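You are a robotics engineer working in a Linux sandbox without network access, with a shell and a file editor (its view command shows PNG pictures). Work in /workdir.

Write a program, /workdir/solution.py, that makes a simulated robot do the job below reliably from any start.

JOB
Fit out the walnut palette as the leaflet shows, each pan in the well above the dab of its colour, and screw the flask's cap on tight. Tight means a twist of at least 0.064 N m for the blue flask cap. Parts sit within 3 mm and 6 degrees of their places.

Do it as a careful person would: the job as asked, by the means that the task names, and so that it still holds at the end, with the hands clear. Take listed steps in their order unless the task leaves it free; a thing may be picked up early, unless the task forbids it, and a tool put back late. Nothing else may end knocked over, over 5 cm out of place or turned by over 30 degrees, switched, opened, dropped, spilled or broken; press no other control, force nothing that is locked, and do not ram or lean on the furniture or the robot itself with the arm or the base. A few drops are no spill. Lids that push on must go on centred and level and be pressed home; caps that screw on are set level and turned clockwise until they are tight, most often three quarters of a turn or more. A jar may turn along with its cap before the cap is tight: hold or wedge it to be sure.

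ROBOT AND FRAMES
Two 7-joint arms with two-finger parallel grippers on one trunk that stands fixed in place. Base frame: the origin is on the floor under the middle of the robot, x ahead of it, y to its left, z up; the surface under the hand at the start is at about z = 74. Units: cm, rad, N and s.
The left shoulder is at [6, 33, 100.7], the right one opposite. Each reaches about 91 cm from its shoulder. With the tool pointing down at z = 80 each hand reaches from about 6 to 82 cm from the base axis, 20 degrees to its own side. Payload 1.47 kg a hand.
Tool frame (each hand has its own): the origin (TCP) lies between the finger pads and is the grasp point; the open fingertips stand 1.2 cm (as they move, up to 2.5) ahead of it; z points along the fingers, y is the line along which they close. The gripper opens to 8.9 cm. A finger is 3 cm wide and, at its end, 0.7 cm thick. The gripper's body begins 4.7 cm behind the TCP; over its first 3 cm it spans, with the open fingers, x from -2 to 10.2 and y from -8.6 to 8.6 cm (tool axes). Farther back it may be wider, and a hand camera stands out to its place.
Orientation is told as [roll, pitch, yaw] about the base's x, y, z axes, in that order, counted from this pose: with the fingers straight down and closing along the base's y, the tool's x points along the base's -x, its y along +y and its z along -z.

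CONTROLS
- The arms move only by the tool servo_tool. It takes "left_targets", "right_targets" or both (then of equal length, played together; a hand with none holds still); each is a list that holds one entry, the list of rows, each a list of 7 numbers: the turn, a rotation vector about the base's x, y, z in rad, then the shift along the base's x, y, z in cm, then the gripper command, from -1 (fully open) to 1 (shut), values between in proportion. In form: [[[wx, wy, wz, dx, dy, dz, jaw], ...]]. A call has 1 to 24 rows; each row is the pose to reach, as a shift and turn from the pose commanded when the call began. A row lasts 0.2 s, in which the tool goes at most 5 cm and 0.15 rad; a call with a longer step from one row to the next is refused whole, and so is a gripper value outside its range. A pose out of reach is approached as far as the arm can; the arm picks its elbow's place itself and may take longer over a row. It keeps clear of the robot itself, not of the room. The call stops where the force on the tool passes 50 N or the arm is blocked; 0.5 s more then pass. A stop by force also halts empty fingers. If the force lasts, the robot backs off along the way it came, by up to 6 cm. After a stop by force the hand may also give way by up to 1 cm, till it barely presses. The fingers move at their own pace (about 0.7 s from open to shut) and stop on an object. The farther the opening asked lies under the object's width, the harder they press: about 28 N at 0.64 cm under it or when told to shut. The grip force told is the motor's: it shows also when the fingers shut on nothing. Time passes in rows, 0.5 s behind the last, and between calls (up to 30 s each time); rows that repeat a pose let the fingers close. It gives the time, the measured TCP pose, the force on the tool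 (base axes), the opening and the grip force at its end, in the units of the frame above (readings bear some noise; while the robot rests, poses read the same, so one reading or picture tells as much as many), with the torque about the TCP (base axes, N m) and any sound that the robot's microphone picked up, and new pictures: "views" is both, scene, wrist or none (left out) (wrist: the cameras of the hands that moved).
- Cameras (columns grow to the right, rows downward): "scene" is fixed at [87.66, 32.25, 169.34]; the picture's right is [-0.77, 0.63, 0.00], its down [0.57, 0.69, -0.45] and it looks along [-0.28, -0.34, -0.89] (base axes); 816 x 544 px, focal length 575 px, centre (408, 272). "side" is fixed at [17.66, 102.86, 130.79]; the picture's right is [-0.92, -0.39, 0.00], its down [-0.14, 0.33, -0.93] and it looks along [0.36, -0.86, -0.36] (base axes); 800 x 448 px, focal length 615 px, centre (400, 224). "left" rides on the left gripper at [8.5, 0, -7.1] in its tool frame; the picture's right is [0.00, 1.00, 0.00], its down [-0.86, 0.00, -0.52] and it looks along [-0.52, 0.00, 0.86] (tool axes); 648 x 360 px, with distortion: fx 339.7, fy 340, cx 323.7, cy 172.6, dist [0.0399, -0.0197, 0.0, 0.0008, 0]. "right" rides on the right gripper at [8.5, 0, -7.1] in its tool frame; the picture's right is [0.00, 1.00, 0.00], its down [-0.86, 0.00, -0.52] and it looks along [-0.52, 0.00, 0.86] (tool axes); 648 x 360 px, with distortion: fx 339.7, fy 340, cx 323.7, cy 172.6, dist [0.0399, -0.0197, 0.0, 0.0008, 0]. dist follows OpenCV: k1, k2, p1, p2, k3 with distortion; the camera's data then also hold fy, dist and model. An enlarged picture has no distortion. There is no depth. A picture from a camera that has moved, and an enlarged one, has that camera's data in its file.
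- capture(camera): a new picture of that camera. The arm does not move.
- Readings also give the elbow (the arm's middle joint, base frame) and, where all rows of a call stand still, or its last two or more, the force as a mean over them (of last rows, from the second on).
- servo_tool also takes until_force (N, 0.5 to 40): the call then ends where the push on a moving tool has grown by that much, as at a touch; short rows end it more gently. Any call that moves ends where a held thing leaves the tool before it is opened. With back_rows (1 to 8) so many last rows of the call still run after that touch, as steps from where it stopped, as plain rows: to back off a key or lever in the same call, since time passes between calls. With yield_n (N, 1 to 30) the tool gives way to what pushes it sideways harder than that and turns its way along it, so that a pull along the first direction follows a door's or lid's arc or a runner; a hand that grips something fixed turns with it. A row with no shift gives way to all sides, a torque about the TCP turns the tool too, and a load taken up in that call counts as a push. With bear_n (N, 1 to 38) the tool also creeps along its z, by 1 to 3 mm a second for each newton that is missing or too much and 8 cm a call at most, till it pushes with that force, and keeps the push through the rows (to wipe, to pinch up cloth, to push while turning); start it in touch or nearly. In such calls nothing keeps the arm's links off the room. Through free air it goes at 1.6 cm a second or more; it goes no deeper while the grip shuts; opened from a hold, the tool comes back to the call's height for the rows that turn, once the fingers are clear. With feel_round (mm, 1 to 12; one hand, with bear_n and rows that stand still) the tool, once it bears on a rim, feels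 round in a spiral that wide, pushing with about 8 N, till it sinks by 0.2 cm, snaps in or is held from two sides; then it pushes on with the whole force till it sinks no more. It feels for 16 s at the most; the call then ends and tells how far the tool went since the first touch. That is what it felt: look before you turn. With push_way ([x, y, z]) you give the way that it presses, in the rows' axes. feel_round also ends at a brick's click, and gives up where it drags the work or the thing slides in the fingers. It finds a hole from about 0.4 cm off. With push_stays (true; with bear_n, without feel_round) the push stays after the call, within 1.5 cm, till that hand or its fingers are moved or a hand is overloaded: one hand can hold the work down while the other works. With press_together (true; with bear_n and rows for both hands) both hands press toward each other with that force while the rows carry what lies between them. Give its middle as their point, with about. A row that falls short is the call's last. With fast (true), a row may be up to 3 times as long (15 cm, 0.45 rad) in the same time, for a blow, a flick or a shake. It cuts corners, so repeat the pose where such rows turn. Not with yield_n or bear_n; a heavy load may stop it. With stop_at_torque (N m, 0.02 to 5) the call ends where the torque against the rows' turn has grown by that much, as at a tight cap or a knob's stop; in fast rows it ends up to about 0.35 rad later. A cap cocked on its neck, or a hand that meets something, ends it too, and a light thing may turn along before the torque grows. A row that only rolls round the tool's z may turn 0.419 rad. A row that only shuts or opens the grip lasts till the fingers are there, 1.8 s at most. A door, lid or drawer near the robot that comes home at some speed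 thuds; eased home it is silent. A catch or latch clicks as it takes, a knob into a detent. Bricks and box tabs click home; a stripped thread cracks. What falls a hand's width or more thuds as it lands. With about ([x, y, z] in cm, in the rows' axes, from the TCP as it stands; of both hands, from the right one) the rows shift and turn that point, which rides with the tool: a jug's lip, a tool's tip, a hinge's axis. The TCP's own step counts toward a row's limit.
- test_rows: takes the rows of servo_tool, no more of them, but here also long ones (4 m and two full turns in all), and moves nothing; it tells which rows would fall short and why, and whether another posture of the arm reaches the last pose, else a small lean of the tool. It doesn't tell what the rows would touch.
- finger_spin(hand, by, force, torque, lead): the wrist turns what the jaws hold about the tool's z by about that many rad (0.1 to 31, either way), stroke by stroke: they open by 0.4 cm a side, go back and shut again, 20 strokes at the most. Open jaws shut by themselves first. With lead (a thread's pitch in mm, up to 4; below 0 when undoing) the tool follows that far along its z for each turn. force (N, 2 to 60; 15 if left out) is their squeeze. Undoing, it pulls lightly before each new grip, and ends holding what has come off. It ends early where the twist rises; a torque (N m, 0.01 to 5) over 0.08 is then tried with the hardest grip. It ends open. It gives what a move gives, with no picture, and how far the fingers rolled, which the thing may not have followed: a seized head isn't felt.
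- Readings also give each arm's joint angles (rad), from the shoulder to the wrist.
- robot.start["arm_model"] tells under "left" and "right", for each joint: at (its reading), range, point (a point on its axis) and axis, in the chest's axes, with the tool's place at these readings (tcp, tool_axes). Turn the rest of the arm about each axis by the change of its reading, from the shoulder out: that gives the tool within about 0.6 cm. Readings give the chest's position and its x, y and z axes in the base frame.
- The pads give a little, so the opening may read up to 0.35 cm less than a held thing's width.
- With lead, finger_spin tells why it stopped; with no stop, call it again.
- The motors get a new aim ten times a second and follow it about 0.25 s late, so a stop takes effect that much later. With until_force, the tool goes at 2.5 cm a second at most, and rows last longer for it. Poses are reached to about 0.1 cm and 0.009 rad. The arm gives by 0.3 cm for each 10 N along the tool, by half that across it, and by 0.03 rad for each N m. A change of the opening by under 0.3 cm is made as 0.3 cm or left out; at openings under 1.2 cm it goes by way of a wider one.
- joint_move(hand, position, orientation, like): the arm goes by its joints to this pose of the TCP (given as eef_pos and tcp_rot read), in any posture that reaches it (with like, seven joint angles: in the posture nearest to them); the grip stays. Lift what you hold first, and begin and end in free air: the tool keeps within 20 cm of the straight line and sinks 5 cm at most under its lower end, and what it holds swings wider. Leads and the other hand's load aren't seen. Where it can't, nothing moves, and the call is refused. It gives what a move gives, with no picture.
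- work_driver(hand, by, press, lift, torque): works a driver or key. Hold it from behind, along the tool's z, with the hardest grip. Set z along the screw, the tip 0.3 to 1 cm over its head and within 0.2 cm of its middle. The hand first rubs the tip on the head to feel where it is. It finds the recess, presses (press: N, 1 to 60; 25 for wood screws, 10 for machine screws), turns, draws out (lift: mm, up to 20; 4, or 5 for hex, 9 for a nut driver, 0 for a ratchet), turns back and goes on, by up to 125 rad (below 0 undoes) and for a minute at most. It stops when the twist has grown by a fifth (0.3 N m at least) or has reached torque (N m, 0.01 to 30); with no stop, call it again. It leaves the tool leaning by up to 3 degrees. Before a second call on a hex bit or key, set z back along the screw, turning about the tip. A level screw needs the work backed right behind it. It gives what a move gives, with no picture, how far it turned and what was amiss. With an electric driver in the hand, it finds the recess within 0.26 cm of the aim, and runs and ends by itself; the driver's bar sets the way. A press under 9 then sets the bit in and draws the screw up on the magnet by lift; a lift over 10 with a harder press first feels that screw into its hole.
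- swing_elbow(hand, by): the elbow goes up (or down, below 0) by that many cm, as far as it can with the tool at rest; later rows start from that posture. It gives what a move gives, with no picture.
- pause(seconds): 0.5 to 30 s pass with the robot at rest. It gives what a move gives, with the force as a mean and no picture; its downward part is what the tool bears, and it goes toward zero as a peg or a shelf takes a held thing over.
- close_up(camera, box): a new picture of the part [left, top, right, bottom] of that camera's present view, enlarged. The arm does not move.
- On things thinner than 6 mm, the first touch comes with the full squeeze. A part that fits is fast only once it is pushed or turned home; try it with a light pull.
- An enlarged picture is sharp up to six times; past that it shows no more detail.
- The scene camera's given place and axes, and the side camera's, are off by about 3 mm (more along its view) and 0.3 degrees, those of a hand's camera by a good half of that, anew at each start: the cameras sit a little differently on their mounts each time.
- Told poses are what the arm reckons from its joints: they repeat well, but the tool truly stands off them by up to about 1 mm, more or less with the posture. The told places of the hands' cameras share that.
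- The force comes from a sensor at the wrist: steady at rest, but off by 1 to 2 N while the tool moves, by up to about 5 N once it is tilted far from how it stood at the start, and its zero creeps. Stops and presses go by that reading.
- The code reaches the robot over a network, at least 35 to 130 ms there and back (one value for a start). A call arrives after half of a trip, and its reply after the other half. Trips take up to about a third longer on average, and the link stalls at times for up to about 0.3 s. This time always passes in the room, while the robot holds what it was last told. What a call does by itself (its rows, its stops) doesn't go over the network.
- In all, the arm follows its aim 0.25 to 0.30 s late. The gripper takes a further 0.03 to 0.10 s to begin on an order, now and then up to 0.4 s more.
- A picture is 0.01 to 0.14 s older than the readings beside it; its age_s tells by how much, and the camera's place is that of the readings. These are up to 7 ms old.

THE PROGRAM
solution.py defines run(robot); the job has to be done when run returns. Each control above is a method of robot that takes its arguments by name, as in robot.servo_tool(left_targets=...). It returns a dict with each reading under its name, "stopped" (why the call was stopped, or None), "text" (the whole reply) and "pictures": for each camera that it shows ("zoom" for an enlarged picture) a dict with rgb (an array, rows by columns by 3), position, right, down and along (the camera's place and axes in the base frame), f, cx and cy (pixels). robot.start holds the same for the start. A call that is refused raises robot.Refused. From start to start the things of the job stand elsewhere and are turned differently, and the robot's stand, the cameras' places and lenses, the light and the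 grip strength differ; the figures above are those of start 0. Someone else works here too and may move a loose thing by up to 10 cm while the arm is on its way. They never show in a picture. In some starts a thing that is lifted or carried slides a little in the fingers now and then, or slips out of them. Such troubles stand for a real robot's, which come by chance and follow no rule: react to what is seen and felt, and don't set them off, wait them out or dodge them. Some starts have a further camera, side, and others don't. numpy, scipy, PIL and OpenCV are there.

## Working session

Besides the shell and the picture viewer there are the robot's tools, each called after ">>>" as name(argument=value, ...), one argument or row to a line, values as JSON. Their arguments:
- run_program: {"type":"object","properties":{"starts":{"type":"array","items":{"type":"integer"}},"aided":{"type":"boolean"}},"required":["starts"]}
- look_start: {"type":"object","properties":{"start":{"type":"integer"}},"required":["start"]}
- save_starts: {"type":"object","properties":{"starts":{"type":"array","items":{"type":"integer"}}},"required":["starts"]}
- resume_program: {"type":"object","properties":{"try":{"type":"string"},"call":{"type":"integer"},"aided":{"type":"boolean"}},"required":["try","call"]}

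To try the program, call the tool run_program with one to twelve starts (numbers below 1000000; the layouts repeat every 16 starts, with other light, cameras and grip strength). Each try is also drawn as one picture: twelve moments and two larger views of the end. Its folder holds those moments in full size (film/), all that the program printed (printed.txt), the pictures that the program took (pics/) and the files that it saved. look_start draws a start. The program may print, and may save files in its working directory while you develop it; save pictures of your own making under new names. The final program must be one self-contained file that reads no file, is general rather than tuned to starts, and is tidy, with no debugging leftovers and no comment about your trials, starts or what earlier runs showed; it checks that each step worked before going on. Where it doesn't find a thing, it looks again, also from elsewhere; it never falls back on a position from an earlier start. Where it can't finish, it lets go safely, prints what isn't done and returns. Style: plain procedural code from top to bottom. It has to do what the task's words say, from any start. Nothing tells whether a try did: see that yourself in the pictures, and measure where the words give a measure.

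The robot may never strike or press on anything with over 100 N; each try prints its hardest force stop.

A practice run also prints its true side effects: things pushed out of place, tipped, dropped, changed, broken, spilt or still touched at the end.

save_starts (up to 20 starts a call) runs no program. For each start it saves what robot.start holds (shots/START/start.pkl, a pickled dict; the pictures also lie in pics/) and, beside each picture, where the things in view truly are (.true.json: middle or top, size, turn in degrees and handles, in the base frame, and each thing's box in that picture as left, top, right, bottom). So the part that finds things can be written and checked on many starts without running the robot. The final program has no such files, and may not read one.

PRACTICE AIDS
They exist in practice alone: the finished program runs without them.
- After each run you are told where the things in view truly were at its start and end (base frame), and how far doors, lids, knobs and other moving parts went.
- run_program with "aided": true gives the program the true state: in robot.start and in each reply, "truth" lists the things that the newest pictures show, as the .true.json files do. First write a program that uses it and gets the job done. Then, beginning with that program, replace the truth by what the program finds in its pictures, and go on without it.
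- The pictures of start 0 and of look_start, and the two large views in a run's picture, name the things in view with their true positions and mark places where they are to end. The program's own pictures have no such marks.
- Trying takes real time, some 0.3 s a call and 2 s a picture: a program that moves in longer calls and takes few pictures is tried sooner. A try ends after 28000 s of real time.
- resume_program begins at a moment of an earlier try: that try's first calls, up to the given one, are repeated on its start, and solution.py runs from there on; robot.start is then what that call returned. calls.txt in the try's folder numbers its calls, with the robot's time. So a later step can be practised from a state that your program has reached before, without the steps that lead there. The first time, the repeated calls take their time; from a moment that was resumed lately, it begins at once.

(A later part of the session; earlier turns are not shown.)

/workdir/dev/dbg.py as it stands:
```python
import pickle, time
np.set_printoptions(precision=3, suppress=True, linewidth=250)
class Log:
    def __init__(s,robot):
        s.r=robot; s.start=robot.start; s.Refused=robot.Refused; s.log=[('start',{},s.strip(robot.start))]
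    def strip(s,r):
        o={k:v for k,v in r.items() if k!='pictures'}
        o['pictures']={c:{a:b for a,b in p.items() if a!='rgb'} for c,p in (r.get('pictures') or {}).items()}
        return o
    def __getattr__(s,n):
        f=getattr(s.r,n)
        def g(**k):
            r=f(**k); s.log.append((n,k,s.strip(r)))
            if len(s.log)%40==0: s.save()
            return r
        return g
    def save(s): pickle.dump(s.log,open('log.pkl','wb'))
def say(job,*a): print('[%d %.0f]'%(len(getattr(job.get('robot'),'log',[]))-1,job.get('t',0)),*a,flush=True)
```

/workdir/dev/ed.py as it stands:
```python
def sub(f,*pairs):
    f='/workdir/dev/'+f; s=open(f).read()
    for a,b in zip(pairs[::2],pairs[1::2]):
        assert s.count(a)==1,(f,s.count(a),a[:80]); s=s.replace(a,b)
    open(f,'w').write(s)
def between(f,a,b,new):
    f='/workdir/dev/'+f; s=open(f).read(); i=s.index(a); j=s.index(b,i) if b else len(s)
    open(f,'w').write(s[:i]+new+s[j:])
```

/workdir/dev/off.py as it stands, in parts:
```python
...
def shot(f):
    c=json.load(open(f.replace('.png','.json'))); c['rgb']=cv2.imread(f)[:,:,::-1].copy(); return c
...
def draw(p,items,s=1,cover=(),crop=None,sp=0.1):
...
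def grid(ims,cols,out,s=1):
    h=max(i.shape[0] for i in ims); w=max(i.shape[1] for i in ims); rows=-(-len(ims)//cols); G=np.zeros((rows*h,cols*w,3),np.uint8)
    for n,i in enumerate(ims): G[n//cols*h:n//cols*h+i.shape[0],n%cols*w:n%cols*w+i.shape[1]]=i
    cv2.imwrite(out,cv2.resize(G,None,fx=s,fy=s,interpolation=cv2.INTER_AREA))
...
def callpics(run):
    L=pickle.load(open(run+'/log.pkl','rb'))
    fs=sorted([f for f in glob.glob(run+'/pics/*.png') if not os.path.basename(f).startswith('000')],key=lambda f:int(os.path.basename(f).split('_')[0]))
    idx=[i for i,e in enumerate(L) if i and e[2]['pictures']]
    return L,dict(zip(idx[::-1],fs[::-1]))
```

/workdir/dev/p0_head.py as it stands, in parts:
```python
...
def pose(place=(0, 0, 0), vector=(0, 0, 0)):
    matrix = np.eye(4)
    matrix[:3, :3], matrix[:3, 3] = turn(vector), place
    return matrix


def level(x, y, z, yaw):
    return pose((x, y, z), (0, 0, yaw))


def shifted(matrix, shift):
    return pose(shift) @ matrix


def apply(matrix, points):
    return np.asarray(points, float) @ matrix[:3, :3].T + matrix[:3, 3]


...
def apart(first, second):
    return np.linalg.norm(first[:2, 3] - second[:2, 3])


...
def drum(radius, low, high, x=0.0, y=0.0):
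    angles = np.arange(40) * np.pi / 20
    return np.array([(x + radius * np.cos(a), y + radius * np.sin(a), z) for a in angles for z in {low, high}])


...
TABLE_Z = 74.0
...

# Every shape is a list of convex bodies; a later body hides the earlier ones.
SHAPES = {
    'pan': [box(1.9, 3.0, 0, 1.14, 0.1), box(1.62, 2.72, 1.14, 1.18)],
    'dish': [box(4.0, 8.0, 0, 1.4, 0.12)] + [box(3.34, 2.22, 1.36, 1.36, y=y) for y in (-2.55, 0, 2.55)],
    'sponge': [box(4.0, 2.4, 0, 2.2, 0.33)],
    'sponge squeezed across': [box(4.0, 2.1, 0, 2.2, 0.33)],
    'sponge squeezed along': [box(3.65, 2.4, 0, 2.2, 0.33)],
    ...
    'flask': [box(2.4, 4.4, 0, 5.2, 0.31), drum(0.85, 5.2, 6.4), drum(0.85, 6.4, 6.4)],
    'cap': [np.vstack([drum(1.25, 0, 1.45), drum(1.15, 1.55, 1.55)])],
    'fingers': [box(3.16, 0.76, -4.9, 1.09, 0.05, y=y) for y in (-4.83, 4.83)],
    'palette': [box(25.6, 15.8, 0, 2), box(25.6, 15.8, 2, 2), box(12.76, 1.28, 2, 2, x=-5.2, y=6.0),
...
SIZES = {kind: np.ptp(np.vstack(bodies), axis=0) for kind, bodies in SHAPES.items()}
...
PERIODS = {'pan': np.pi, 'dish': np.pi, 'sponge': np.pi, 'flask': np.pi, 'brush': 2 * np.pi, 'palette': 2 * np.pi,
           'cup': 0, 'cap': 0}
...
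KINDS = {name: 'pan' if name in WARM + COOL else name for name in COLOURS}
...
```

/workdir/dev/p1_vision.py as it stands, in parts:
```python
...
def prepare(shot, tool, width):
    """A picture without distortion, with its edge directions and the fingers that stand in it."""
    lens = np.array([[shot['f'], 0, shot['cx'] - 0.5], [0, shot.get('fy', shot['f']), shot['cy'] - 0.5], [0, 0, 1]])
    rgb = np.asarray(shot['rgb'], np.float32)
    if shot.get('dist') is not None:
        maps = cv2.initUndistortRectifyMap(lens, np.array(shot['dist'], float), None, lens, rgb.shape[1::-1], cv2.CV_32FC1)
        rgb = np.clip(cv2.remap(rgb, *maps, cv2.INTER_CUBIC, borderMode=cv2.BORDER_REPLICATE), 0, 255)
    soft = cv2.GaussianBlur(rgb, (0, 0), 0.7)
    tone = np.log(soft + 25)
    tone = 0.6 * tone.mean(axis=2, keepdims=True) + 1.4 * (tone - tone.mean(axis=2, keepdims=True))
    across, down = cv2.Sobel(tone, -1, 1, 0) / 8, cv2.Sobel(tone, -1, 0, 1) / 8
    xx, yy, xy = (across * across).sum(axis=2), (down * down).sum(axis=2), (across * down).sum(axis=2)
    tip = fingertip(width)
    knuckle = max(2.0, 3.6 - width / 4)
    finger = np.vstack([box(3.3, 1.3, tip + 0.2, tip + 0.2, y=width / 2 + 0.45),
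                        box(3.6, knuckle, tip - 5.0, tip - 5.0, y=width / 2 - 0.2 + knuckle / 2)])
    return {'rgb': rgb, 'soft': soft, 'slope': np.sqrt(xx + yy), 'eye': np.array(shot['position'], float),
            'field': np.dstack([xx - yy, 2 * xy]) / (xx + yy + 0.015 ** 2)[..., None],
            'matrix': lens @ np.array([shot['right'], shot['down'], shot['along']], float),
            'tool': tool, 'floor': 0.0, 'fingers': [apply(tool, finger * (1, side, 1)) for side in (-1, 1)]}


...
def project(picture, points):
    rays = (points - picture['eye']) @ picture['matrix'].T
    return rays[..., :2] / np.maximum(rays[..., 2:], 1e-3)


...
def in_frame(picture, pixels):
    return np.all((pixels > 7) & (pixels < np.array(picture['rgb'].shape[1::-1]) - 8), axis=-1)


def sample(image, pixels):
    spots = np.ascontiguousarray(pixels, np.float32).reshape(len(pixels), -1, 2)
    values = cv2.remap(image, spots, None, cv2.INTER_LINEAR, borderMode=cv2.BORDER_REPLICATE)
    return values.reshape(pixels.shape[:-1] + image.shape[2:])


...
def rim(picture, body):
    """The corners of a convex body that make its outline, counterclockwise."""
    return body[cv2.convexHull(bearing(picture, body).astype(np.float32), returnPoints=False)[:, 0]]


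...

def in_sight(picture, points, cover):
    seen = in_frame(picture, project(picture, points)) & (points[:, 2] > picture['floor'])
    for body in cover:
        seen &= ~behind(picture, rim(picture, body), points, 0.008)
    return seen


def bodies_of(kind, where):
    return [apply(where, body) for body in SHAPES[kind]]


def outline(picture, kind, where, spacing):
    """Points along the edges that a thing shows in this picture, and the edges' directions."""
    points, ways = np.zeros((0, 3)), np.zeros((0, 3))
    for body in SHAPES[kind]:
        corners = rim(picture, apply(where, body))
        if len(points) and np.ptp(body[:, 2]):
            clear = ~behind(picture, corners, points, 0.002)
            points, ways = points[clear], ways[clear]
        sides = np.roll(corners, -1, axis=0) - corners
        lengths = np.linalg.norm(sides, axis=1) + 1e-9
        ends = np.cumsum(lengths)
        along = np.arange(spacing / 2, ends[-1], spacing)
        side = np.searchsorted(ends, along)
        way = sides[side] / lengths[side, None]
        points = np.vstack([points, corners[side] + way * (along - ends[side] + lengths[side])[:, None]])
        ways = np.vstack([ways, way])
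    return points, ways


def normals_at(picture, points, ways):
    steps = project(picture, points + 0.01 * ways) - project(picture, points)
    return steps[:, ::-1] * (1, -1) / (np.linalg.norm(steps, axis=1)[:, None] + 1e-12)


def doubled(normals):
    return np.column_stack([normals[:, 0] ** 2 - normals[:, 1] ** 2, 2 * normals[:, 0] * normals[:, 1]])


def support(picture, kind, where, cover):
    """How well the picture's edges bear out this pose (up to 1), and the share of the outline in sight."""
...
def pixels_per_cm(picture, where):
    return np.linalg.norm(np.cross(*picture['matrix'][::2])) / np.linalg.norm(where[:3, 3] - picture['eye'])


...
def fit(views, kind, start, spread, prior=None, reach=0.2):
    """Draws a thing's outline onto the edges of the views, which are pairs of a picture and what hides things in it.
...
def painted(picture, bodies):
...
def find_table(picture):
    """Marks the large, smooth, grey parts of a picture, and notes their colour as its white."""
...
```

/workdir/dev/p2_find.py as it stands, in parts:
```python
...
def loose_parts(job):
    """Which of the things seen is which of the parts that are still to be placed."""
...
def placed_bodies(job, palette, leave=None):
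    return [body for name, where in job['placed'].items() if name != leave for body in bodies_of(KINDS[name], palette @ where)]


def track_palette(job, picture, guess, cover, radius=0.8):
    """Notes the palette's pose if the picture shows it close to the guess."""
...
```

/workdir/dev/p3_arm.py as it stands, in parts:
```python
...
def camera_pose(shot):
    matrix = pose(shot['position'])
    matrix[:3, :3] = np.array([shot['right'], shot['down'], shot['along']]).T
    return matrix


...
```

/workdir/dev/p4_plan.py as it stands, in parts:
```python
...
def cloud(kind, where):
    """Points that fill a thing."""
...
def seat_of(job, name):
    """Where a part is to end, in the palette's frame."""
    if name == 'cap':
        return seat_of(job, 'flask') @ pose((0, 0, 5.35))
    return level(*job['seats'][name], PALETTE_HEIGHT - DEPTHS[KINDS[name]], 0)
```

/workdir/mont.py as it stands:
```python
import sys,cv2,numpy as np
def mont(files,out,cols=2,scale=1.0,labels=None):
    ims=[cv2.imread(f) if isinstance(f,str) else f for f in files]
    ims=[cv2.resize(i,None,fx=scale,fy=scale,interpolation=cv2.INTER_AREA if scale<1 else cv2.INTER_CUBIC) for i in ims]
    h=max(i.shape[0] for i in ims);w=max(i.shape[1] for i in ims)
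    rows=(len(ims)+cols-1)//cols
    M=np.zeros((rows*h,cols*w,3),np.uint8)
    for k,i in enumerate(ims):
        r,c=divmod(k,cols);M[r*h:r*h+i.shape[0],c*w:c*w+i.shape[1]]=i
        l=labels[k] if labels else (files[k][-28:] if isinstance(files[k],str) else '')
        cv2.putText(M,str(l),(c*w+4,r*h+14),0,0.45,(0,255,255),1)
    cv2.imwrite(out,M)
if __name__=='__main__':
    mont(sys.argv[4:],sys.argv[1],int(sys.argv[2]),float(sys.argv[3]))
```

```bash
cd /workdir && grep -h -E "insert (dish|sponge|cup|flask|brush)|SEATED (dish|sponge|cup|flask|brush|cap)|cap down" runs/012_start{0,2,3,5,6,9}/printed.txt | cut -c1-130 | awk '{$1="";$2="";print}' | head -120
```

```text
  insert dish (0, 0) [-0.06 0. ] foot -0.39
  SEATED dish [0.01 0.027 0.08 ] [ 0.007 0.002 -0.002] [0.912 0.917]
  insert sponge (0, 0) [-0.06 0. ] foot -0.88
  SEATED sponge [-0.018 0.079 -0.031] [-0.005 0. 0.004] [0.945 0.75 ]
  insert brush (0, 0) [-0.06 0. ] foot -0.24
  SEATED brush [ 0.073 -0.011 0.001] [0. 0.008 0.019] [0.837 0.94 ]
  insert cup (0, 0) [-0.06 0. ] foot -0.42
  insert cup (-1, 0) [-0.12 0. ] foot -0.49
  insert cup (1, 0) [0. 0.] foot -0.49
  insert cup (0, 0) [-0.06 0. ] foot -0.88
  SEATED cup [0.007 0.019 0.035] [0.028 0.011 0.01 ] [0.865 0.829]
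  insert flask (0, 0) [-0.06 0. ] foot -0.26
  insert flask (-1, 0) [-0.12 0. ] foot -0.11
  insert flask (1, 0) [0. 0.] foot -0.26
  insert flask (0, 0) [-0.06 0. ] foot -1.34
  SEATED flask [ 0.015 -0.019 0.081] [ 0.002 -0.002 0.002] [0.888 0.86 ]
  cap down 6.296843993123028
  SEATED cap [-0.035 -0.08 -0.008] [ 0.004 0.003 -0.001] [0.932 0.278]
  insert dish (0, 0) [-0.06 0. ] foot -0.40
  SEATED dish [-0.017 0.051 0.071] [0.01 0.004 0.005] [0.908 0.916]
  insert sponge (0, 0) [-0.06 0. ] foot -0.65
  SEATED sponge [-0.103 0.045 0.031] [-0.001 -0.006 0. ] [0.982 0.747]
  insert brush (0, 0) [-0.06 0. ] foot 0.12
  insert brush (-1, 0) [-0.12 0. ] foot 0.05
  insert brush (1, 0) [0. 0.] foot 0.05
  insert brush (0, 0) [-0.06 0. ] foot 0.04
  insert brush (0, -1) [-0.06 -0.05] foot 0.07
  insert brush (0, 1) [-0.06 0.05] foot 0.12
  insert brush (-2, 0) [-0.18 0. ] foot 0.10
  insert brush (2, 0) [0.06 0. ] foot 0.09
  insert brush (-1, -1) [-0.12 -0.05] foot 0.11
  insert brush (1, 1) [0. 0.05] foot 0.06
  insert brush (-1, 1) [-0.12 0.05] foot 0.09
  insert brush (1, -1) [ 0. -0.05] foot 0.08
  insert brush (-3, 0) [-0.24 0. ] foot 0.10
  insert brush (3, 0) [0.12 0. ] foot 0.09
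  insert brush (0, -2) [-0.06 -0.1 ] foot 0.13
  insert brush (0, 2) [-0.06 0.1 ] foot 0.13
  insert cup (0, 0) [-0.06 0. ] foot -0.76
  SEATED cup [-0.07 -0.084 0.044] [-0.033 0.034 -0.004] [0.919 0.839]
  insert flask (0, 0) [-0.06 0. ] foot -0.31
  insert flask (-1, 0) [-0.12 0. ] foot -0.07
  insert flask (1, 0) [0. 0.] foot -1.32
  SEATED flask [-0.018 -0.024 0.071] [ 0.004 -0.002 -0.001] [0.881 0.86 ]
  cap down 6.303971010690102
  SEATED cap [ 0.021 -0.121 -0.01 ] [0.005 0.002 0.001] [0.943 0.278]
  insert dish (0, 0) [-0.06 0. ] foot -0.35
  insert dish (-1, 0) [-0.12 0. ] foot -0.06
  insert dish (1, 0) [0. 0.] foot -0.43
  SEATED dish [-0. 0.026 0.082] [ 0.009 0. -0.002] [0.911 0.917]
  insert sponge (0, 0) [-0.03 0. ] foot -0.83
  SEATED sponge [-0.043 -0.021 -0.001] [-0.001 -0.002 -0.002] [0.671 1. ]
  insert brush (0, 0) [-0.03 0. ] foot -0.15
  SEATED brush [-0.068 0.048 0.017] [-0. -0.003 -0.004] [0.849 1. ]
  insert cup (0, 0) [-0.03 0. ] foot -0.84
  SEATED cup [-0.028 0.03 0.03 ] [0.038 0.007 0.014] [0.834 0.829]
  insert flask (0, 0) [-0.03 0. ] foot -1.39
  SEATED flask [ 0.039 -0.001 0.052] [-0. -0.005 -0.004] [0.872 0.86 ]
  cap down 6.270784512145852
  SEATED cap [-0.022 -0.155 -0.012] [ 0.004 -0.002 0. ] [0.892 0.278]
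  insert dish (0, 0) [-0.03 0. ] foot -0.41
  SEATED dish [-0.032 0.032 0.043] [-0. -0.005 0.002] [0.933 0.92 ]
  insert sponge (0, 0) [-0.03 0. ] foot -0.53
  insert sponge (-1, 0) [-0.09 0. ] foot -0.54
  insert sponge (1, 0) [0.03 0. ] foot -0.61
  insert sponge (0, 0) [-0.03 0. ] foot -0.60
  insert sponge (0, -1) [-0.03 -0.05] foot -0.61
  insert sponge (0, 1) [-0.03 0.05] foot -0.63
  insert sponge (-2, 0) [-0.15 0. ] foot -0.61
  insert sponge (2, 0) [0.09 0. ] foot -0.62
  insert sponge (-1, -1) [-0.09 -0.05] foot -0.62
  insert sponge (1, 1) [0.03 0.05] foot -0.57
  insert sponge (-1, 1) [-0.09 0.05] foot -0.60
  insert sponge (1, -1) [ 0.03 -0.05] foot -0.70
  SEATED sponge [0.018 0.213 0.043] [-0.005 -0.005 -0.015] [0.93 0.637]
  insert brush (0, 0) [ 0. -0.025] foot -0.22
  SEATED brush [0.009 0.034 0.002] [-0.001 0.013 0. ] [0.888 0.947]
  insert cup (0, 0) [ 0. -0.025] foot -0.75
  SEATED cup [ 0.127 -0.012 -0.021] [-0.002 -0.04 0. ] [0.859 0.819]
  insert flask (0, 0) [ 0. -0.025] foot -1.30
  SEATED flask [0.067 0.059 0.093] [ 0.009 -0.001 0.002] [0.843 0.806]
  cap down 6.30824399779374
  SEATED cap [-0.137 -0.003 0.007] [ 0.003 -0.003 0.003] [0.242 1. ]
  insert dish (0, 0) [-0.06 0. ] foot -0.32
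  insert dish (-1, 0) [-0.12 0. ] foot -0.00
  insert dish (1, 0) [0. 0.] foot -0.08
  insert dish (0, 0) [-0.06 0. ] foot -0.08
  insert dish (0, -1) [-0.06 -0.05] foot -0.05
  insert dish (0, 1) [-0.06 0.05] foot -0.37
  insert dish (-2, 0) [-0.18 0. ] foot 0.08
  insert dish (2, 0) [0.06 0. ] foot -0.14
  insert dish (-1, -1) [-0.12 -0.05] foot 0.07
  insert dish (1, 1) [0. 0.05] foot -0.05
  insert dish (-1, 1) [-0.12 0.05] foot 0.03
  insert dish (1, -1) [ 0. -0.05] foot -0.01
  insert dish (-3, 0) [-0.24 0. ] foot 0.04
  insert dish (3, 0) [0.12 0. ] foot 0.01
  insert dish (0, -2) [-0.06 -0.1 ] foot -0.06
  insert dish (0, 2) [-0.06 0.1 ] foot -0.10
  insert sponge (0, 0) [-0.06 0. ] foot -0.30
  insert sponge (-1, 0) [-0.12 0. ] foot -0.15
  insert sponge (1, 0) [0. 0.] foot -0.56
  insert sponge (0, 0) [-0.06 0. ] foot -0.56
  insert sponge (0, -1) [-0.06 -0.05] foot -0.57
  insert sponge (0, 1) [-0.06 0.05] foot -0.57
  insert sponge (-2, 0) [-0.18 0. ] foot -0.23
  insert sponge (2, 0) [0.06 0. ] foot -0.50
  insert sponge (-1, -1) [-0.12 -0.05] foot -0.46
  insert sponge (1, 1) [0. 0.05] foot -0.42
  insert sponge (-1, 1) [-0.12 0.05] foot -0.28
  insert sponge (1, -1) [ 0. -0.05] foot -0.38
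  insert sponge (-3, 0) [-0.24 0. ] foot -0.19
  insert sponge (3, 0) [0.12 0. ] foot -0.14
  insert sponge (0, -2) [-0.06 -0.1 ] foot -0.34
  insert sponge (0, 2) [-0.06 0.1 ] foot -0.33
  insert brush (0, 0) [-0.06 0. ] foot -0.13
  SEATED brush [ 0.024 -0.041 0.006] [-0. -0.011 -0.014] [0.85 0.895]
  insert cup (0, 0) [-0.06 0. ] foot -0.90
  SEATED cup [ 0.062 -0.002 0.012] [ 0.041 -0.006 0.003] [0.784 0.829]
  insert flask (0, 0) [-0.06 0. ] foot -0.92
```

```bash
cd /workdir && cat > tmp/drops.py <<'EOF'
exec(open('/workdir/dev/off.py').read())
def drops(starts=(12,13,14,15,17,19)):
    for s in starts:
        run='/workdir/runs/013_start%d'%s
        L,P=callpics(run); D=pickle.load(open(run+'/drops.pkl','rb'))
        for n,d in enumerate(D):
            def load(d=d,L=L,P=P):
                pics=[]; 
                for i in range(*d['calls']):
                    if L[i][0]=='capture':
                        h=L[i][1]['camera']; c=shot(P[i]); c.update(L[i][2]['pictures'][h]); a=d['arms'][h]
                        T=camera_pose(c)@np.linalg.inv(a['mount']); p=prepare(c,T,8.88); p['eye']-=T[:3,:3]@a['offset']; pics.append(p)
                return pics
            tr={}
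            for i in range(*d['calls']):
                for t in L[i][2].get('truth') or []: tr[t['name'].split()[0] if 'pan' in t['name'] else t['name'].split()[-1]]=t
            yield s,n,d,load,tr,D[:n]
if __name__=='__main__' and 'list' in sys.argv:
    for s,n,d,load,tr,prev in drops():
        t=tr.get(d['name'])
        print(s,n,d['name'],d['at'].round(1), t and (np.round(apply(np.linalg.inv(d['palette']),t['centre']),1), t.get('tilt'),t['foot_top_z'],'off %.1f'%np.linalg.norm(d['at'][:2]-t['centre'][:2])))
    print(t, tr.keys())
EOF
python3 tmp/drops.py list
```

```text
12 0 blue [50.2  8.9 80.2] (array([-10.6,  -1.2,   2.8]), 26, [76.0, 77.9], 'off 2.8')
12 1 teal [41.6 13.3 80. ] (array([-3.8, -7.7,  2.6]), 0, [76.0, 77.2], 'off 0.6')
12 2 green [50.5 17.2 80.1] (array([-16.2,  -8.8,   0.5]), 0, [74.0, 75.2], 'off 4.0')
12 3 sponge [55.5  3.7 80.1] (array([-7.8, 10.7,  1.1]), 90, [74.0, 76.4], 'off 3.3')
12 4 cup [31.9  1.6 80. ] (array([ 9.8, -3.4,  2.8]), 0, [75.2, 78.4], 'off 0.6')
12 5 dish [34.7 10.2 80.1] (array([  1.7, -11.6,   0.7]), 0, [74.0, 75.4], 'off 3.0')
12 6 cap [35.9 -4.9 82.7] None
12 7 flask [35.5  4.2 80.1] (array([ -1.9, -17.2,   1.2]), 90, [74.0, 76.4], 'off 15.8')
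12 8 brush [50.3  1.9 79.8] (array([-5. ,  7.1,  2.8]), 50, [76.0, 77.8], 'off 0.3')
13 0 blue [ 63.1 -19.6  80. ] (array([-2.9,  7.3,  2.6]), 0, [76.0, 77.2], 'off 0.5')
13 1 teal [69. -7. 80.] (array([-7.8, -5.8,  2.7]), 0, [76.0, 77.2], 'off 0.1')
13 2 green [ 68.7 -13.9  80. ] (array([-8.2, -1.2,  3.1]), 19, [76.0, 78.1], 'off 2.3')
13 3 sponge [ 70.2 -20.6  80.1] (array([-14.4,   8.4,   1.2]), 180, [74.0, 76.2], 'off 4.0')
13 4 cup [ 56.  -16.1  80.2] (array([4. , 3.6, 3.6]), 0, [76.0, 79.2], 'off 1.2')
13 5 dish [43.3 -9.2 80.1] (array([18. , -0.9,  0.7]), 0, [74.0, 75.4], 'off 0.7')
13 6 cap [57.  -0.7 82.7] None
13 7 flask [ 49.5 -37.8  80.3] (array([ 6.5, 42.5,  1.1]), 90, [74.0, 76.4], 'off 15.4')
13 8 brush [ 65.1 -18.8  79.9] (array([-5.7,  6.7,  2.8]), 9, [75.3, 78.2], 'off 0.5')
14 0 blue [49.   0.7 82. ] (array([-4.6, -7.3,  2.7]), 0, [76.0, 77.2], 'off 0.1')
14 1 teal [61.  16.2 82.2] (array([-21.7,   0.5,   0.7]), 0, [74.0, 75.2], 'off 2.7')
14 2 green [55.6  8.1 80.1] None
14 3 sponge [ 54.3 -21.3  79.9] None
14 4 dish [ 59.3 -16.7  80. ] None
14 5 cap [47.  -8.8 82.5] None
14 6 flask [ 50.3 -15.3  80.1] None
14 7 brush [61.4  1.  81.4] None
15 0 blue [54.3 -4.8 80. ] (array([ -1.2, -15.4,   0.6]), 0, [74.0, 75.2], 'off 8.5')
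15 1 teal [ 48.2 -19.4  80.2] (array([-2.6, 15.4,  0.6]), 180, [74.0, 75.2], 'off 7.3')
15 2 sponge [ 55.6 -21.9  80. ] (array([-9.8, 10.7,  1.2]), 90, [74.0, 76.4], 'off 2.5')
15 3 cup [31.5 -6.  82. ] (array([16.9,  0.9,  1.6]), 0, [74.0, 77.2], 'off 1.0')
15 4 dish [45.  -7.7 80.2] (array([ 3.4, -2.4,  3.1]), 6, [76.0, 78.2], 'off 0.2')
15 5 cap [ 42.2 -14.   82.7] None
15 6 flask [46.  -0.8 80. ] (array([ -9. , -14.8,   1.2]), 90, [74.0, 76.4], 'off 14.5')
17 0 blue [ 51.  -12.2  80.1] (array([-9.3, -6.9,  2.5]), 180, [76.0, 77.2], 'off 2.6')
17 1 teal [ 45.7 -10.1  80. ] (array([  3.5, -13.5,   0.5]), 180, [74.0, 75.2], 'off 9.0')
17 2 green [ 46.3 -25.7  79.9] (array([-1.2, 14. ,  0.5]), 0, [74.0, 75.2], 'off 5.7')
17 3 sponge [ 44.8 -35.9  80. ] (array([-1.2, 18.8,  1. ]), 0, [74.0, 76.2], 'off 0.1')
17 4 cup [ 38.3 -22.   83. ] (array([4.4, 5.1, 3.2]), 21, [75.0, 79.6], 'off 0.6')
17 5 dish [ 32.1 -21.1  80.1] (array([11.9,  3.3,  2.6]), 0, [76.0, 77.4], 'off 0.9')
17 6 cap [ 32.3 -12.9  82.6] None
17 7 flask [ 40.2 -14.2  80.2] (array([ 5. , -9.7,  2.1]), 90, [74.0, 78.5], 'off 7.1')
17 8 brush [ 48.3 -22.9  80. ] (array([-0.3, 11.5,  1.5]), 86, [74.0, 77.3], 'off 7.4')
19 0 blue [59.  15.  80.3] (array([-10.9,  -5.9,   2.6]), 0, [76.0, 77.2], 'off 1.3')
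19 1 teal [62.7  5.4 80.2] (array([-1. , -1.1,  2.8]), 90, [76.0, 77.9], 'off 1.6')
19 2 green [66.  14.3 80.1] (array([-8.1,  0.5,  3.4]), 0, [76.8, 78.0], 'off 1.0')
19 3 sponge [70.2  0.4 80. ] None
19 4 cup [69.8 -6.4 80. ] (array([11.8,  5.9,  3.5]), 0, [76.0, 79.2], 'off 1.1')
19 5 dish [73.6 17.1 80. ] (array([-13.6,   9.4,   1.6]), 34, [73.9, 77.4], 'off 2.0')
19 6 cap [63.3  1.2 82.7] None
19 7 flask [58.7 -6.  80.3] (array([ 11.4, -17.1,   1.1]), 90, [74.0, 76.4], 'off 10.9')
19 8 brush [71.6 11.1 80.8] (array([-8. ,  8.5,  2.4]), 134, [74.7, 78.2], 'off 3.0')
{'name': 'travel brush', 'centre': [73.7, 13.2, 76.4], 'size': [12.5, 1.1, 1.1], 'yaw': -1.0, 'tilt': 134, 'foot_top_z': [74.7, 78.2]} dict_keys(['palette', 'yellow', 'orange', 'red', 'pink', 'purple', 'green', 'teal', 'blue', 'brown', 'black', 'dish', 'sponge', 'cup', 'flask', 'brush'])
```

```bash
cd /workdir && cat > tmp/b1.py <<'EOF'
exec(open('/workdir/tmp/drops.py').read())
ims=[]
want={(12,6),(13,6),(15,5),(17,6),(19,6),(17,0),(19,1)}
for s,n,d,load,tr,prev in drops():
    if (s,n) in want:
        t=tr.get(d['name']); c=np.array(t['centre']) if t else np.r_[d['at'][:2],76]
        ps=load()
        for p in (ps+ps)[:4]: ims.append(draw(p,[],1.5,crop=(c,170,90)))
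grid(ims,4,'tmp/o.png')
EOF
python3 tmp/b1.py
```

```text
(no output)
```

View /workdir/tmp/o.png

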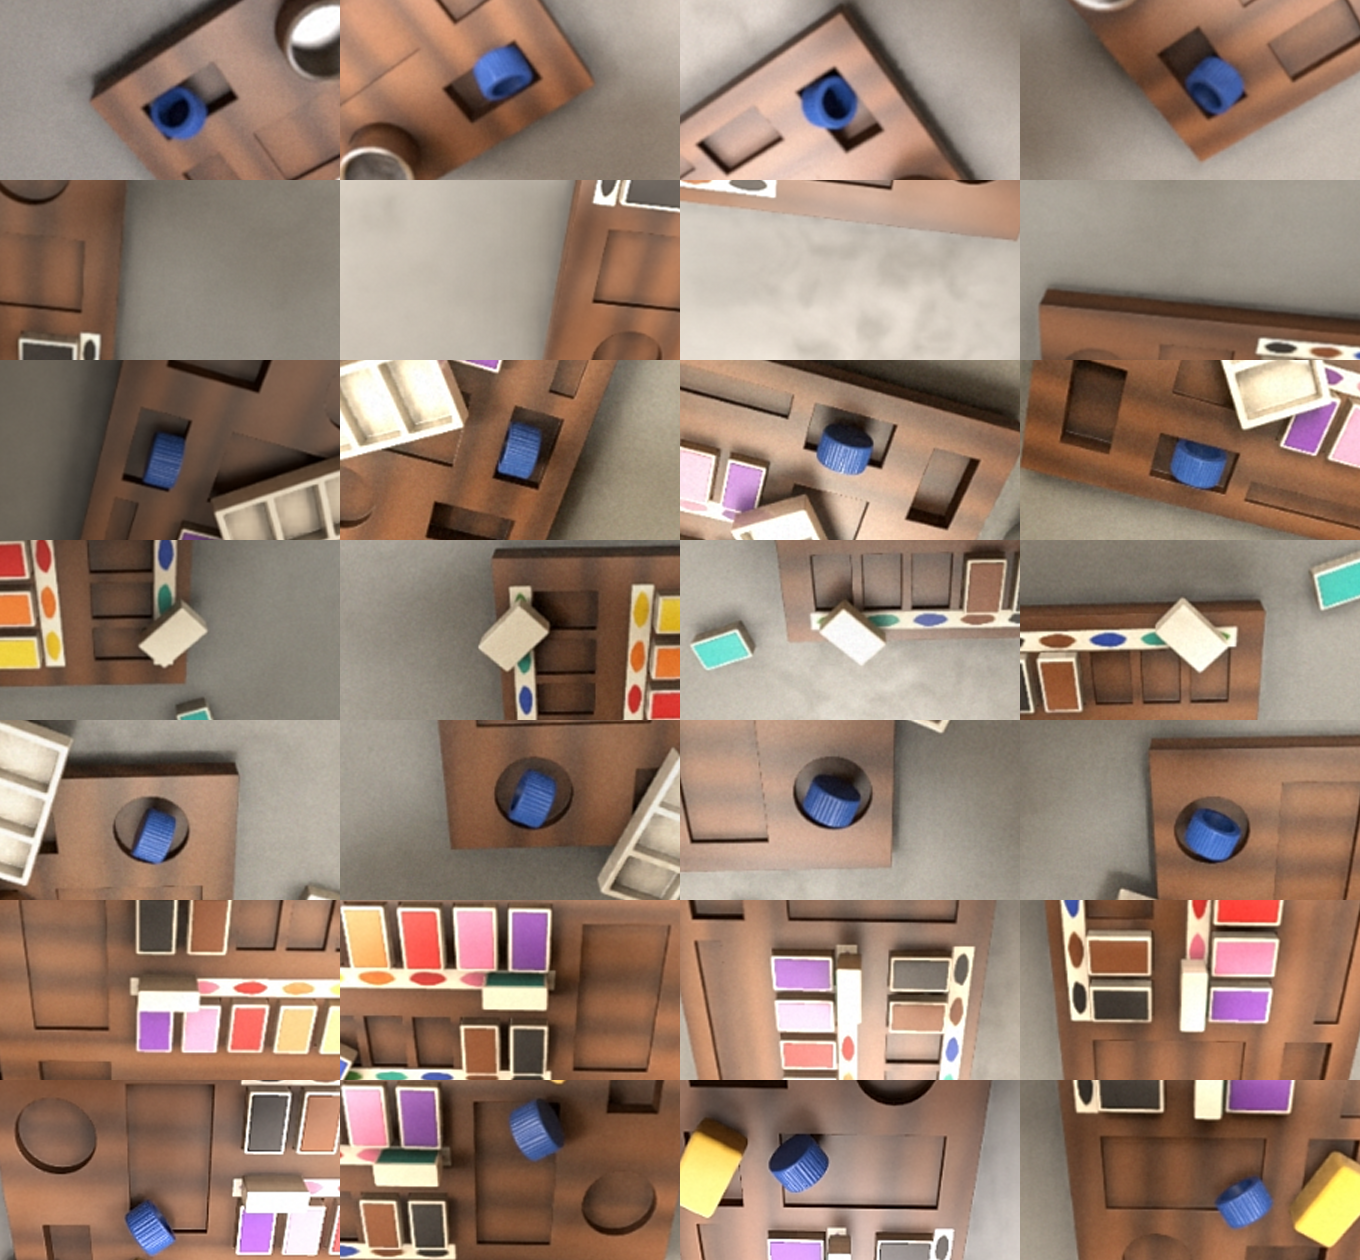

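```bash
cd /workdir && git init -q 2>/dev/null; git add dev >/dev/null 2>&1; git -c user.name=a -c user.email=a@b commit -qm "before recovery" ; python3 - <<'EOF'
exec(open('/workdir/dev/ed.py').read())
sub('p0_head.py',
"""    'cap': [np.vstack([drum(1.25, 0, 1.45), drum(1.15, 1.55, 1.55)])],
""","""    'cap': [drum(0.92, 0, 0), np.vstack([drum(1.25, 0, 1.45), drum(1.15, 1.55, 1.55)])],
""",
"# Every shape is a list of convex bodies; a later body hides the earlier ones.",
"# Every shape is a list of convex bodies; seen from above, a later body hides the earlier ones.")
sub('p1_vision.py',
"""    seen = in_frame(picture, project(picture, points)) & (points[:, 2] > picture['floor'])
""","""    seen = in_frame(picture, project(picture, points))
    if 'relief' in picture:
        rays = (picture['eye'] - points) / np.linalg.norm(picture['eye'] - points, axis=1)[:, None]
        seen &= np.all(over_relief(picture['relief'], points[:, None] + np.arange(0.2, 6, 0.3)[:, None] * rays[:, None]) > 0, axis=1)
""",
"""def in_sight(picture, points, cover):
""","""def over_relief(relief, points):
    \"\"\"How high these points lie over a map of heights on a grid of millimetres.\"\"\"
    return points[..., 2] - sample(relief, (points[..., :2] + (0, 80)) * 10)


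def in_sight(picture, points, cover):
""",
"'tool': tool, 'floor': 0.0, 'fingers'","'tool': tool, 'fingers'",
"""    for body in SHAPES[kind]:
        corners = rim(picture, apply(where, body))
""","""    from_below = (picture['eye'] - where[:3, 3]) @ where[:3, 2] < SIZES[kind][2] / 2
    for body in SHAPES[kind][::-1 if from_below else 1]:
        corners = rim(picture, apply(where, body))
""")
open('/workdir/dev/p2_grope.py','w').write('''

# ---------------------------------------------------------------- finding parts that have fallen

def middle_of(kind, where):
    return apply(where, (0, 0, SIZES[kind][2] / 2))


def turned(kind, where, vector):
    """A part's pose after a turn about its middle."""
    return pose(middle_of(kind, where), vector) @ shifted(where, -middle_of(kind, where))


def known_bodies(job, leave):
    loose = [bodies_of(KINDS[name], thing['pose']) for name, thing in loose_parts(job).items() if name != leave]
    return placed_bodies(job, job['palette'], leave) + sum(loose, [])


def relief_of(job, leave):
    """A map of the heights of the table, the palette with its pockets, and all known parts but one."""
    relief = np.full((1600, 1100), TABLE_Z, np.float32)
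    pockets = [bodies_of(KINDS[name], job['palette'] @ seat_of(job, name))[0] for name in job['seats']]
    for bodies, pick in ((bodies_of('palette', job['palette'])[:1], np.max), (pockets, np.min), (known_bodies(job, leave), np.max)):
        for body in bodies:
            cv2.fillConvexPoly(relief, cv2.convexHull(((body[:, :2] + (0, 80)) * 10).round().astype(np.int32)), float(pick(body[:, 2])))
    return cv2.erode(relief, np.ones((3, 3), np.uint8))


def oddities(job, name, picture):
    """Marks what in a picture is neither table nor wood nor a known part, and mutes all other edges."""
    known = known_bodies(job, name) + bodies_of('palette', job['palette'])[-2:]
    expected = cv2.dilate(painted(picture, known).astype(np.uint8), np.ones((3, 3), np.uint8)) > 0
    board = cv2.dilate(painted(picture, bodies_of('palette', job['palette'])[:1]).astype(np.uint8), np.ones((7, 7), np.uint8)) > 0
    tone = np.log(picture['soft'] / picture['white'] + 10)
    red, blue = tone[..., 0] - tone[..., 1], tone[..., 1] - tone[..., 2]
    wood = board & (red > 0.13) & (red < 0.75) & (blue > 0.25 * red) & (blue < 1.3 * red)
    picture['plain'] = picture['table'] | wood
    picture['odd'] = np.where(picture['plain'], -1.0, np.where(expected, 0.3, 1.0)).astype(np.float32) * picture['open']
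    keep = (cv2.dilate((~picture['plain']).astype(np.uint8), np.ones((5, 5), np.uint8)) * picture['open']).astype(np.float32)
    for body in known:
        cv2.polylines(keep, [(project(picture, rim(picture, body)).clip(-2e3, 2e3) * 8).astype(np.int32)], True, 0.3, 3, shift=3)
    keep[[0, -1]] = keep[:, [0, -1]] = 0
    picture['novel'] = picture['field'] * keep[..., None]


def ways_to_lie(kind):
    """For each face that a part may lie on: its poses at all turns, with its middle at the origin."""
    faces = [((0, 0, 0), PERIODS[kind]), ((np.pi, 0, 0), PERIODS[kind]), ((np.pi / 2, 0, 0), 2 * np.pi), ((0, np.pi / 2, 0), 2 * np.pi)]
    for vector, period in faces[:{'brush': 1, 'cup': 3, 'cap': 3}.get(kind, 4)]:
        yield [level(0, 0, 0, yaw) @ pose(vector=vector) @ pose((0, 0, -SIZES[kind][2] / 2))
               for yaw in np.arange(0, period or 0.1, max(0.6 / SIZES[kind].max(), 0.1))]


def match(pictures, kind, guesses, shifts, blur):
    """The score and pose that do best in all the pictures, among the guesses moved by each of the shifts."""
    fields = [cv2.GaussianBlur(picture['novel'], (0, 0), blur * pixels_per_cm(picture, guesses[0])) for picture in pictures]
    best = (-np.inf, guesses[0])
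    for guess in guesses:
        scores = np.zeros(len(shifts))
        for picture, field in zip(pictures, fields):
            points, ways = outline(picture, kind, guess, SIZES[kind].max() / 10)
            values = sample(field, project(picture, points + shifts[:, None]))
            scores += values.reshape(len(shifts), -1) @ doubled(normals_at(picture, points, ways)).ravel() / len(points) ** 0.5
        if scores.max() > best[0]:
            best = (scores.max(), shifted(guess, shifts[scores.argmax()]))
    return best


def settle(pictures, kind, where):
    """Tilts, turns and shifts a rough pose until it fits all the pictures."""
    step = 0.12 + SIZES[kind].max() / 30
    shifts = np.array(list(itertools.product(range(-2, 3), repeat=3))) * step
    for angle in np.array([1.0, 0.6, 0.35]) * (0.22 if kind in ('brush', 'dish') else 0.35):
        guesses = [turned(kind, where, np.multiply(way, angle)) for way in itertools.product((-1, 0, 1), repeat=3)]
        where = match(pictures, kind, guesses, shifts * (0.5 + angle), 0.4 * step)[1]
    if kind == 'brush':
        where = turned(kind, where, where[:3, 0] * np.arctan2(-where[2, 1], where[2, 2]))
    return refit(pictures, kind, where)


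def refit(pictures, kind, where):
    spread = (0.5, 0.5, 0.5, 0.002 if kind == 'brush' else 0.2, 0.2, 0.2 if PERIODS[kind] else 0.002)
    return fit([(picture, picture['fingers']) for picture in pictures], kind, where, spread)


def credit(pictures, name, where):
    """How well a part at this pose explains the pictures: up to about 1."""
    kind, marks, weights = KINDS[name], [], []
    for picture in pictures:
        edges, share = support(picture, kind, where, picture['fingers'])
        shape = cv2.erode(painted(picture, bodies_of(kind, where)).astype(np.uint8), np.ones((3, 3), np.uint8)) > 0
        marks.append(edges)
        weights.append(share)
    gap = over_relief(pictures[0]['relief'], cloud(kind, where)).min()
    return np.dot(marks, weights) / max(sum(weights), 1.0) - 0.5 * max(0.0, abs(gap) - 0.25)


def find_fallen(job, name, pictures, near):
    """The credit and the pose of a part that lies anyhow, within 20 cm of a place."""
    kind, step = KINDS[name], 0.12 + SIZES[KINDS[name]].max() / 30
    line, relief = np.arange(-20, 20, step), relief_of(job, name)
    spots = np.stack(np.meshgrid(line + near[0], line + near[1], TABLE_Z + np.arange(0.55, 7, step)), axis=-1)
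    heights, odd, views = over_relief(relief, spots), 0.0, 0.0
    for picture in pictures:
        picture['relief'] = relief
        oddities(job, name, picture)
        pixels = project(picture, spots)
        odd = odd + sample(cv2.GaussianBlur(picture['odd'], (0, 0), 2 * SIZES[kind].min()), pixels) * in_frame(picture, pixels)
        views = views + sample(picture['open'].astype(np.float32), pixels) * in_frame(picture, pixels)
    odd = odd / np.maximum(views, 2)
    keep = (odd > 0.1) & (heights > 0.3 * SIZES[kind].min()) & (heights < SIZES[kind].max() / 2 + 1.5)
    spots, odd = spots[keep], odd[keep] - 0.02 * np.linalg.norm(spots[keep][:, :2] - near[:2], axis=1)
    best = (0.0, None)
    job['all'] = []  # DBG
    for _ in range(8):
        if not len(spots) or best[0] > 0.8:
            break
        centre = spots[odd.argmax()]
        close = np.linalg.norm(spots[:, :2] - centre[:2], axis=1) < 1.5 + SIZES[kind].max() / 3
        shifts = spots[close][np.argsort(-odd[close])[:1500]] - centre
        for guesses in ways_to_lie(kind):
            where = settle(pictures, kind, match(pictures, kind, [shifted(guess, centre) for guess in guesses], shifts, 0.4 * step)[1])
            best = max(best, (credit(pictures, name, where), where), key=lambda entry: entry[0])
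            job['all'].append((_, credit(pictures, name, where), where))  # DBG
        spots, odd = spots[~close], odd[~close]
    return best
''')
EOF
cat > tmp/b2.py <<'EOF'
exec(open('/workdir/tmp/drops.py').read())
cv2.setNumThreads(1)
starts=[int(a) for a in sys.argv[1].split(',')]; only=sys.argv[2].split(',') if len(sys.argv)>2 else None
try: GOOD=pickle.load(open('/workdir/tmp/good.pkl','rb'))
except: GOOD={}
def mkjob(s,n,d,prev):
    loose={k:v for k,v in d['loose'].items()}
    job={'palette':d['palette'],'placed':dict(d['placed']),'seats':d['seats'],'held':None}
    for m,e in enumerate(prev):
        if (s,m) in GOOD: loose[e['name']]=GOOD[s,m]
    job['things']=[{'kind':KINDS[k],'pose':v,'merits':{k:0.9},'weight':100} for k,v in loose.items() if k!=d['name']]
    return job
if 'b2' in sys.argv[0]:
  for s,n,d,load,tr,prev in drops(starts):
    name=d['name']; kind=KINDS[name]
    if only and kind not in only and '%d'%n not in only: continue
    ps=load(); job=mkjob(s,n,d,prev); t0=time.process_time()
    if not ps: continue
    for p in ps: find_table(p)
    for p in ps: track_palette(job,p,job['palette'],p['fingers'])
    c,W=find_fallen(job,name,ps,d['at']); t=tr.get(name)
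    def desc(c,W): return '%.2f/%d/%s'%(c,np.degrees(np.arccos(W[2,2])),'%.1f'%np.linalg.norm(middle_of(kind,W)-t['centre']) if t else '-')
    print(s,n,name,len(ps),'%.0fs'%(time.process_time()-t0),t and t['tilt'],'->',W is not None and desc(c,W),'|',' '.join('%d:'%i+desc(c,W) for i,c,W in sorted(job['all'],key=lambda e:-e[1])[1:5]),flush=True)
    pickle.dump((c,W,job['all']),open('/workdir/tmp/f_%d_%d.pkl'%(s,n),'wb'))
    if W is not None:
        if t and np.linalg.norm(middle_of(kind,W)-t['centre'])<0.7: GOOD[s,n]=W
        cv2.imwrite('/workdir/tmp/f_%d_%d.png'%(s,n),np.hstack([draw(p,[(kind,W)],1.5,p['fingers'],crop=(middle_of(kind,W),85,70),sp=0.2) for p in (ps*4)[:4]]))
EOF
(python3 tmp/b2.py 12,13,14 > tmp/o1 2>&1 & python3 tmp/b2.py 15,17,19 > tmp/o2 2>&1; wait); cat tmp/o1 tmp/o2
```

```text
12 0 blue 4 15s 26 -> 0.76/26/0.3 | 0:0.69/154/0.2 0:0.61/119/0.8 7:0.60/154/5.6 5:0.56/141/7.8
12 1 teal 4 13s 0 -> 0.75/8/0.2 | 0:0.73/178/0.3 7:0.57/0/9.5 0:0.57/112/0.5 5:0.53/0/4.7
12 2 green 4 13s 0 -> 0.75/8/0.1 | 0:0.74/177/0.3 0:0.53/47/0.5 1:0.50/42/0.5 2:0.34/73/10.1
12 3 sponge 4 3s 90 -> 0.93/90/0.2 | 0:0.85/178/0.3 0:0.85/1/0.3 0:0.02/91/0.9
12 4 cup 4 15s 0 -> 0.78/1/0.1 | 0:0.73/178/0.1 2:0.53/117/15.6 5:0.49/117/14.6 6:0.44/117/15.0
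12 5 dish 4 30s 0 -> 0.62/11/0.2 | 0:0.59/171/0.3 1:0.52/0/2.6 2:0.51/118/15.5 5:0.45/117/15.7
12 6 cap 4 2s None -> 0.86/136/- | 0:0.82/44/- 0:0.68/84/-
12 7 flask 4 26s 90 -> 0.66/89/0.2 | 5:0.65/89/0.2 4:0.22/38/22.7 6:0.19/91/22.5 1:0.18/83/20.0
12 8 brush 4 3s 50 -> 0.74/0/0.4 | 1:0.47/2/4.7 2:0.32/2/8.1 3:0.18/10/7.6 6:-0.22/6/7.4
13 0 blue 4 5s 0 -> 0.89/0/0.2 | 1:0.75/160/0.4 1:0.66/136/0.3 0:0.15/33/15.2 0:0.11/143/15.2
13 1 teal 4 7s 0 -> 0.83/4/0.1 | 2:0.60/149/0.4 2:0.56/113/0.6 0:0.32/108/15.3 2:0.28/63/0.4
13 2 green 4 12s 19 -> 0.81/17/0.2 | 4:0.76/161/0.2 4:0.55/100/0.3 0:0.35/93/12.7 3:0.32/91/17.0
13 3 sponge 4 10s 180 -> 0.91/1/0.2 | 4:0.91/178/0.2 4:0.87/90/0.2 4:0.42/94/0.4 0:0.34/164/9.9
13 4 cup 4 2s 0 -> 0.80/3/0.1 | 0:0.71/175/0.1 0:0.33/86/0.2
13 5 dish 4 14s 0 -> 0.72/4/0.1 | 0:0.72/171/0.1 1:0.30/4/5.1 2:0.28/5/5.4 4:0.24/32/20.5
13 6 cap 4 2s None -> 0.91/178/- | 0:0.86/1/- 0:0.42/80/-
13 7 flask 4 4s 90 -> 0.93/90/0.3 | 0:-0.08/29/2.9 0:-0.41/123/1.8 0:-0.94/159/1.3
13 8 brush 4 5s 9 -> 0.79/8/0.2 | 4:0.72/1/15.0 2:0.68/2/13.2 0:0.62/2/12.4 5:0.61/1/16.0
14 0 blue 4 3s 0 -> 0.80/2/0.2 | 0:0.74/174/0.2 0:0.49/112/0.4 0:-0.13/38/0.8
14 1 teal 4 18s 0 -> 0.78/177/6.2 | 5:0.77/7/6.2 0:0.75/10/0.2 0:0.69/161/0.4 2:0.56/71/19.5
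14 2 green 4 3s None -> 0.80/178/- | 0:0.76/6/- 0:0.72/133/- 0:-0.13/108/-
14 3 sponge 4 3s None -> 0.94/2/- | 0:0.94/177/- 0:0.89/94/- 0:-0.04/96/-
14 4 dish 4 5s None -> 0.92/178/- | 0:0.88/0/- 0:-1.03/102/- 0:-2.83/93/-
14 5 cap 4 5s None -> 0.89/89/- | 2:0.64/22/- 1:0.53/87/- 0:0.51/29/- 0:0.49/145/-
14 6 flask 4 23s None -> 0.72/90/- | 0:0.29/95/- 6:0.27/87/- 2:0.15/92/- 2:0.04/0/-
14 7 brush 4 6s None -> 0.76/6/- | 3:0.64/3/- 4:0.50/5/- 6:0.26/27/- 0:0.23/7/-
15 0 blue 4 3s 0 -> 0.83/3/0.1 | 0:0.77/175/0.2 0:0.30/116/0.0 0:-0.00/96/0.2
15 1 teal 4 3s 180 -> 0.90/178/0.1 | 0:0.78/10/0.1 0:0.74/131/0.2 0:-0.32/87/0.7
15 2 sponge 4 3s 90 -> 0.94/89/0.1 | 0:0.91/173/0.1 0:0.90/6/0.2 0:0.34/81/0.3
15 3 cup 4 15s 0 -> 0.77/1/0.1 | 2:0.59/175/0.3 5:0.34/107/12.5 2:0.28/88/0.4 7:0.21/107/12.8
15 4 dish 4 5s 6 -> 0.85/5/0.1 | 0:0.52/150/0.3 0:-0.58/96/3.3 0:-1.49/99/2.3
15 5 cap 4 3s None -> 0.82/92/- | 0:0.61/34/- 0:0.55/154/-
15 6 flask 4 21s 90 -> 0.72/89/0.1 | 1:0.62/91/1.2 3:0.37/91/1.4 4:0.29/7/27.7 7:0.21/63/36.3
17 0 blue 4 13s 180 -> 0.62/160/0.5 | 0:0.61/0/0.4 0:0.47/84/0.8 1:0.41/2/7.9 0:0.28/75/1.2
17 1 teal 4 14s 180 -> 0.78/175/0.3 | 1:0.74/171/0.3 1:0.74/6/0.4 0:0.74/5/0.4 1:0.70/127/0.4
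17 2 green 4 3s 0 -> 0.81/7/0.3 | 0:0.81/169/0.5 0:0.77/129/0.5 0:0.04/94/0.4
17 3 sponge 4 3s 0 -> 0.92/177/0.3 | 0:0.90/0/0.3 0:0.89/88/0.3 0:-0.00/85/0.5
17 4 cup 4 14s 21 -> 0.73/21/0.2 | 0:0.61/154/0.1 3:0.58/127/20.9 2:0.54/127/20.4 7:0.47/127/22.8
17 5 dish 4 5s 0 -> 0.85/179/0.3 | 0:0.83/0/0.3 0:-0.46/102/1.2 0:-1.80/87/4.7
17 6 cap 4 9s None -> 0.75/92/- | 0:0.60/34/- 0:0.49/154/- 6:0.49/61/- 1:0.46/61/-
17 7 flask 4 19s 90 -> 0.67/89/0.3 | 1:0.59/86/0.3 3:0.30/116/20.7 7:0.27/42/23.5 7:0.21/67/25.2
17 8 brush 4 4s 86 -> 0.40/0/6.4 | 1:0.23/8/2.9 5:0.22/8/17.7 7:0.08/0/19.1 3:-0.04/16/7.4
19 0 blue 4 3s 0 -> 0.85/0/0.2 | 0:0.80/179/0.2 0:0.48/83/0.1 0:0.46/113/1.3
19 1 teal 4 14s 90 -> 0.79/91/0.2 | 0:0.55/172/14.0 5:0.41/137/22.2 0:0.41/20/14.0 6:0.36/113/11.9
19 2 green 4 12s 0 -> 0.25/9/7.0 | 6:0.21/120/22.0 6:0.17/26/22.8 6:0.10/153/22.8 0:0.09/54/21.7
19 4 cup 4 13s 0 -> 0.80/1/0.3 | 1:0.69/178/0.3 0:0.44/142/16.9 0:0.44/121/16.5 7:0.43/133/18.6
19 5 dish 2 2s 34 -> 0.85/34/0.2 | 0:0.09/177/2.2 0:-0.45/93/2.1 0:-1.29/93/3.0
19 6 cap 4 8s None -> 0.76/104/- | 0:0.68/29/- 0:0.57/151/- 1:0.47/88/- 2:0.47/88/-
19 7 flask 4 19s 90 -> 0.71/88/0.4 | 0:0.39/91/23.8 1:0.28/91/0.5 0:0.16/98/21.4 2:0.06/89/17.9
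19 8 brush 2 3s 134 -> 0.60/10/0.5 | 3:0.40/6/10.6 7:0.00/25/12.5 2:-0.39/2/6.5 5:-0.95/22/14.4bash: git: command not found
```

```bash
cd /workdir && cp -r dev dev_bak1 && cat > tmp/b3.py <<'EOF'
exec(open('/workdir/tmp/b2.py').read())
want=[tuple(map(int,a.split('/'))) for a in sys.argv[2:]]
ims=[]
for s,n,d,load,tr,prev in drops(starts):
    if (s,n) in want:
        ps=load(); job=mkjob(s,n,d,prev); p=ps[0]; find_table(p); track_palette(job,p,job['palette'],p['fingers']); oddities(job,d['name'],p)
        c,W,A=pickle.load(open('/workdir/tmp/f_%d_%d.pkl'%(s,n),'rb')); k=KINDS[d['name']]
        A=sorted(A,key=lambda e:-e[1]); sel=[]
        for e in A:
            if all(apart(e[2],o)>3 for o in sel): sel.append(e[2])
        ims+=[draw(p,[(k,w) for w in sel[:3]]),np.dstack([((p['odd']+1)*127).astype(np.uint8)]*3)]
grid(ims,2,'tmp/o.png')
EOF
python3 tmp/b3.py 12,17,19 12/4 17/8 19/2 19/7
```

```text
(no output)
```

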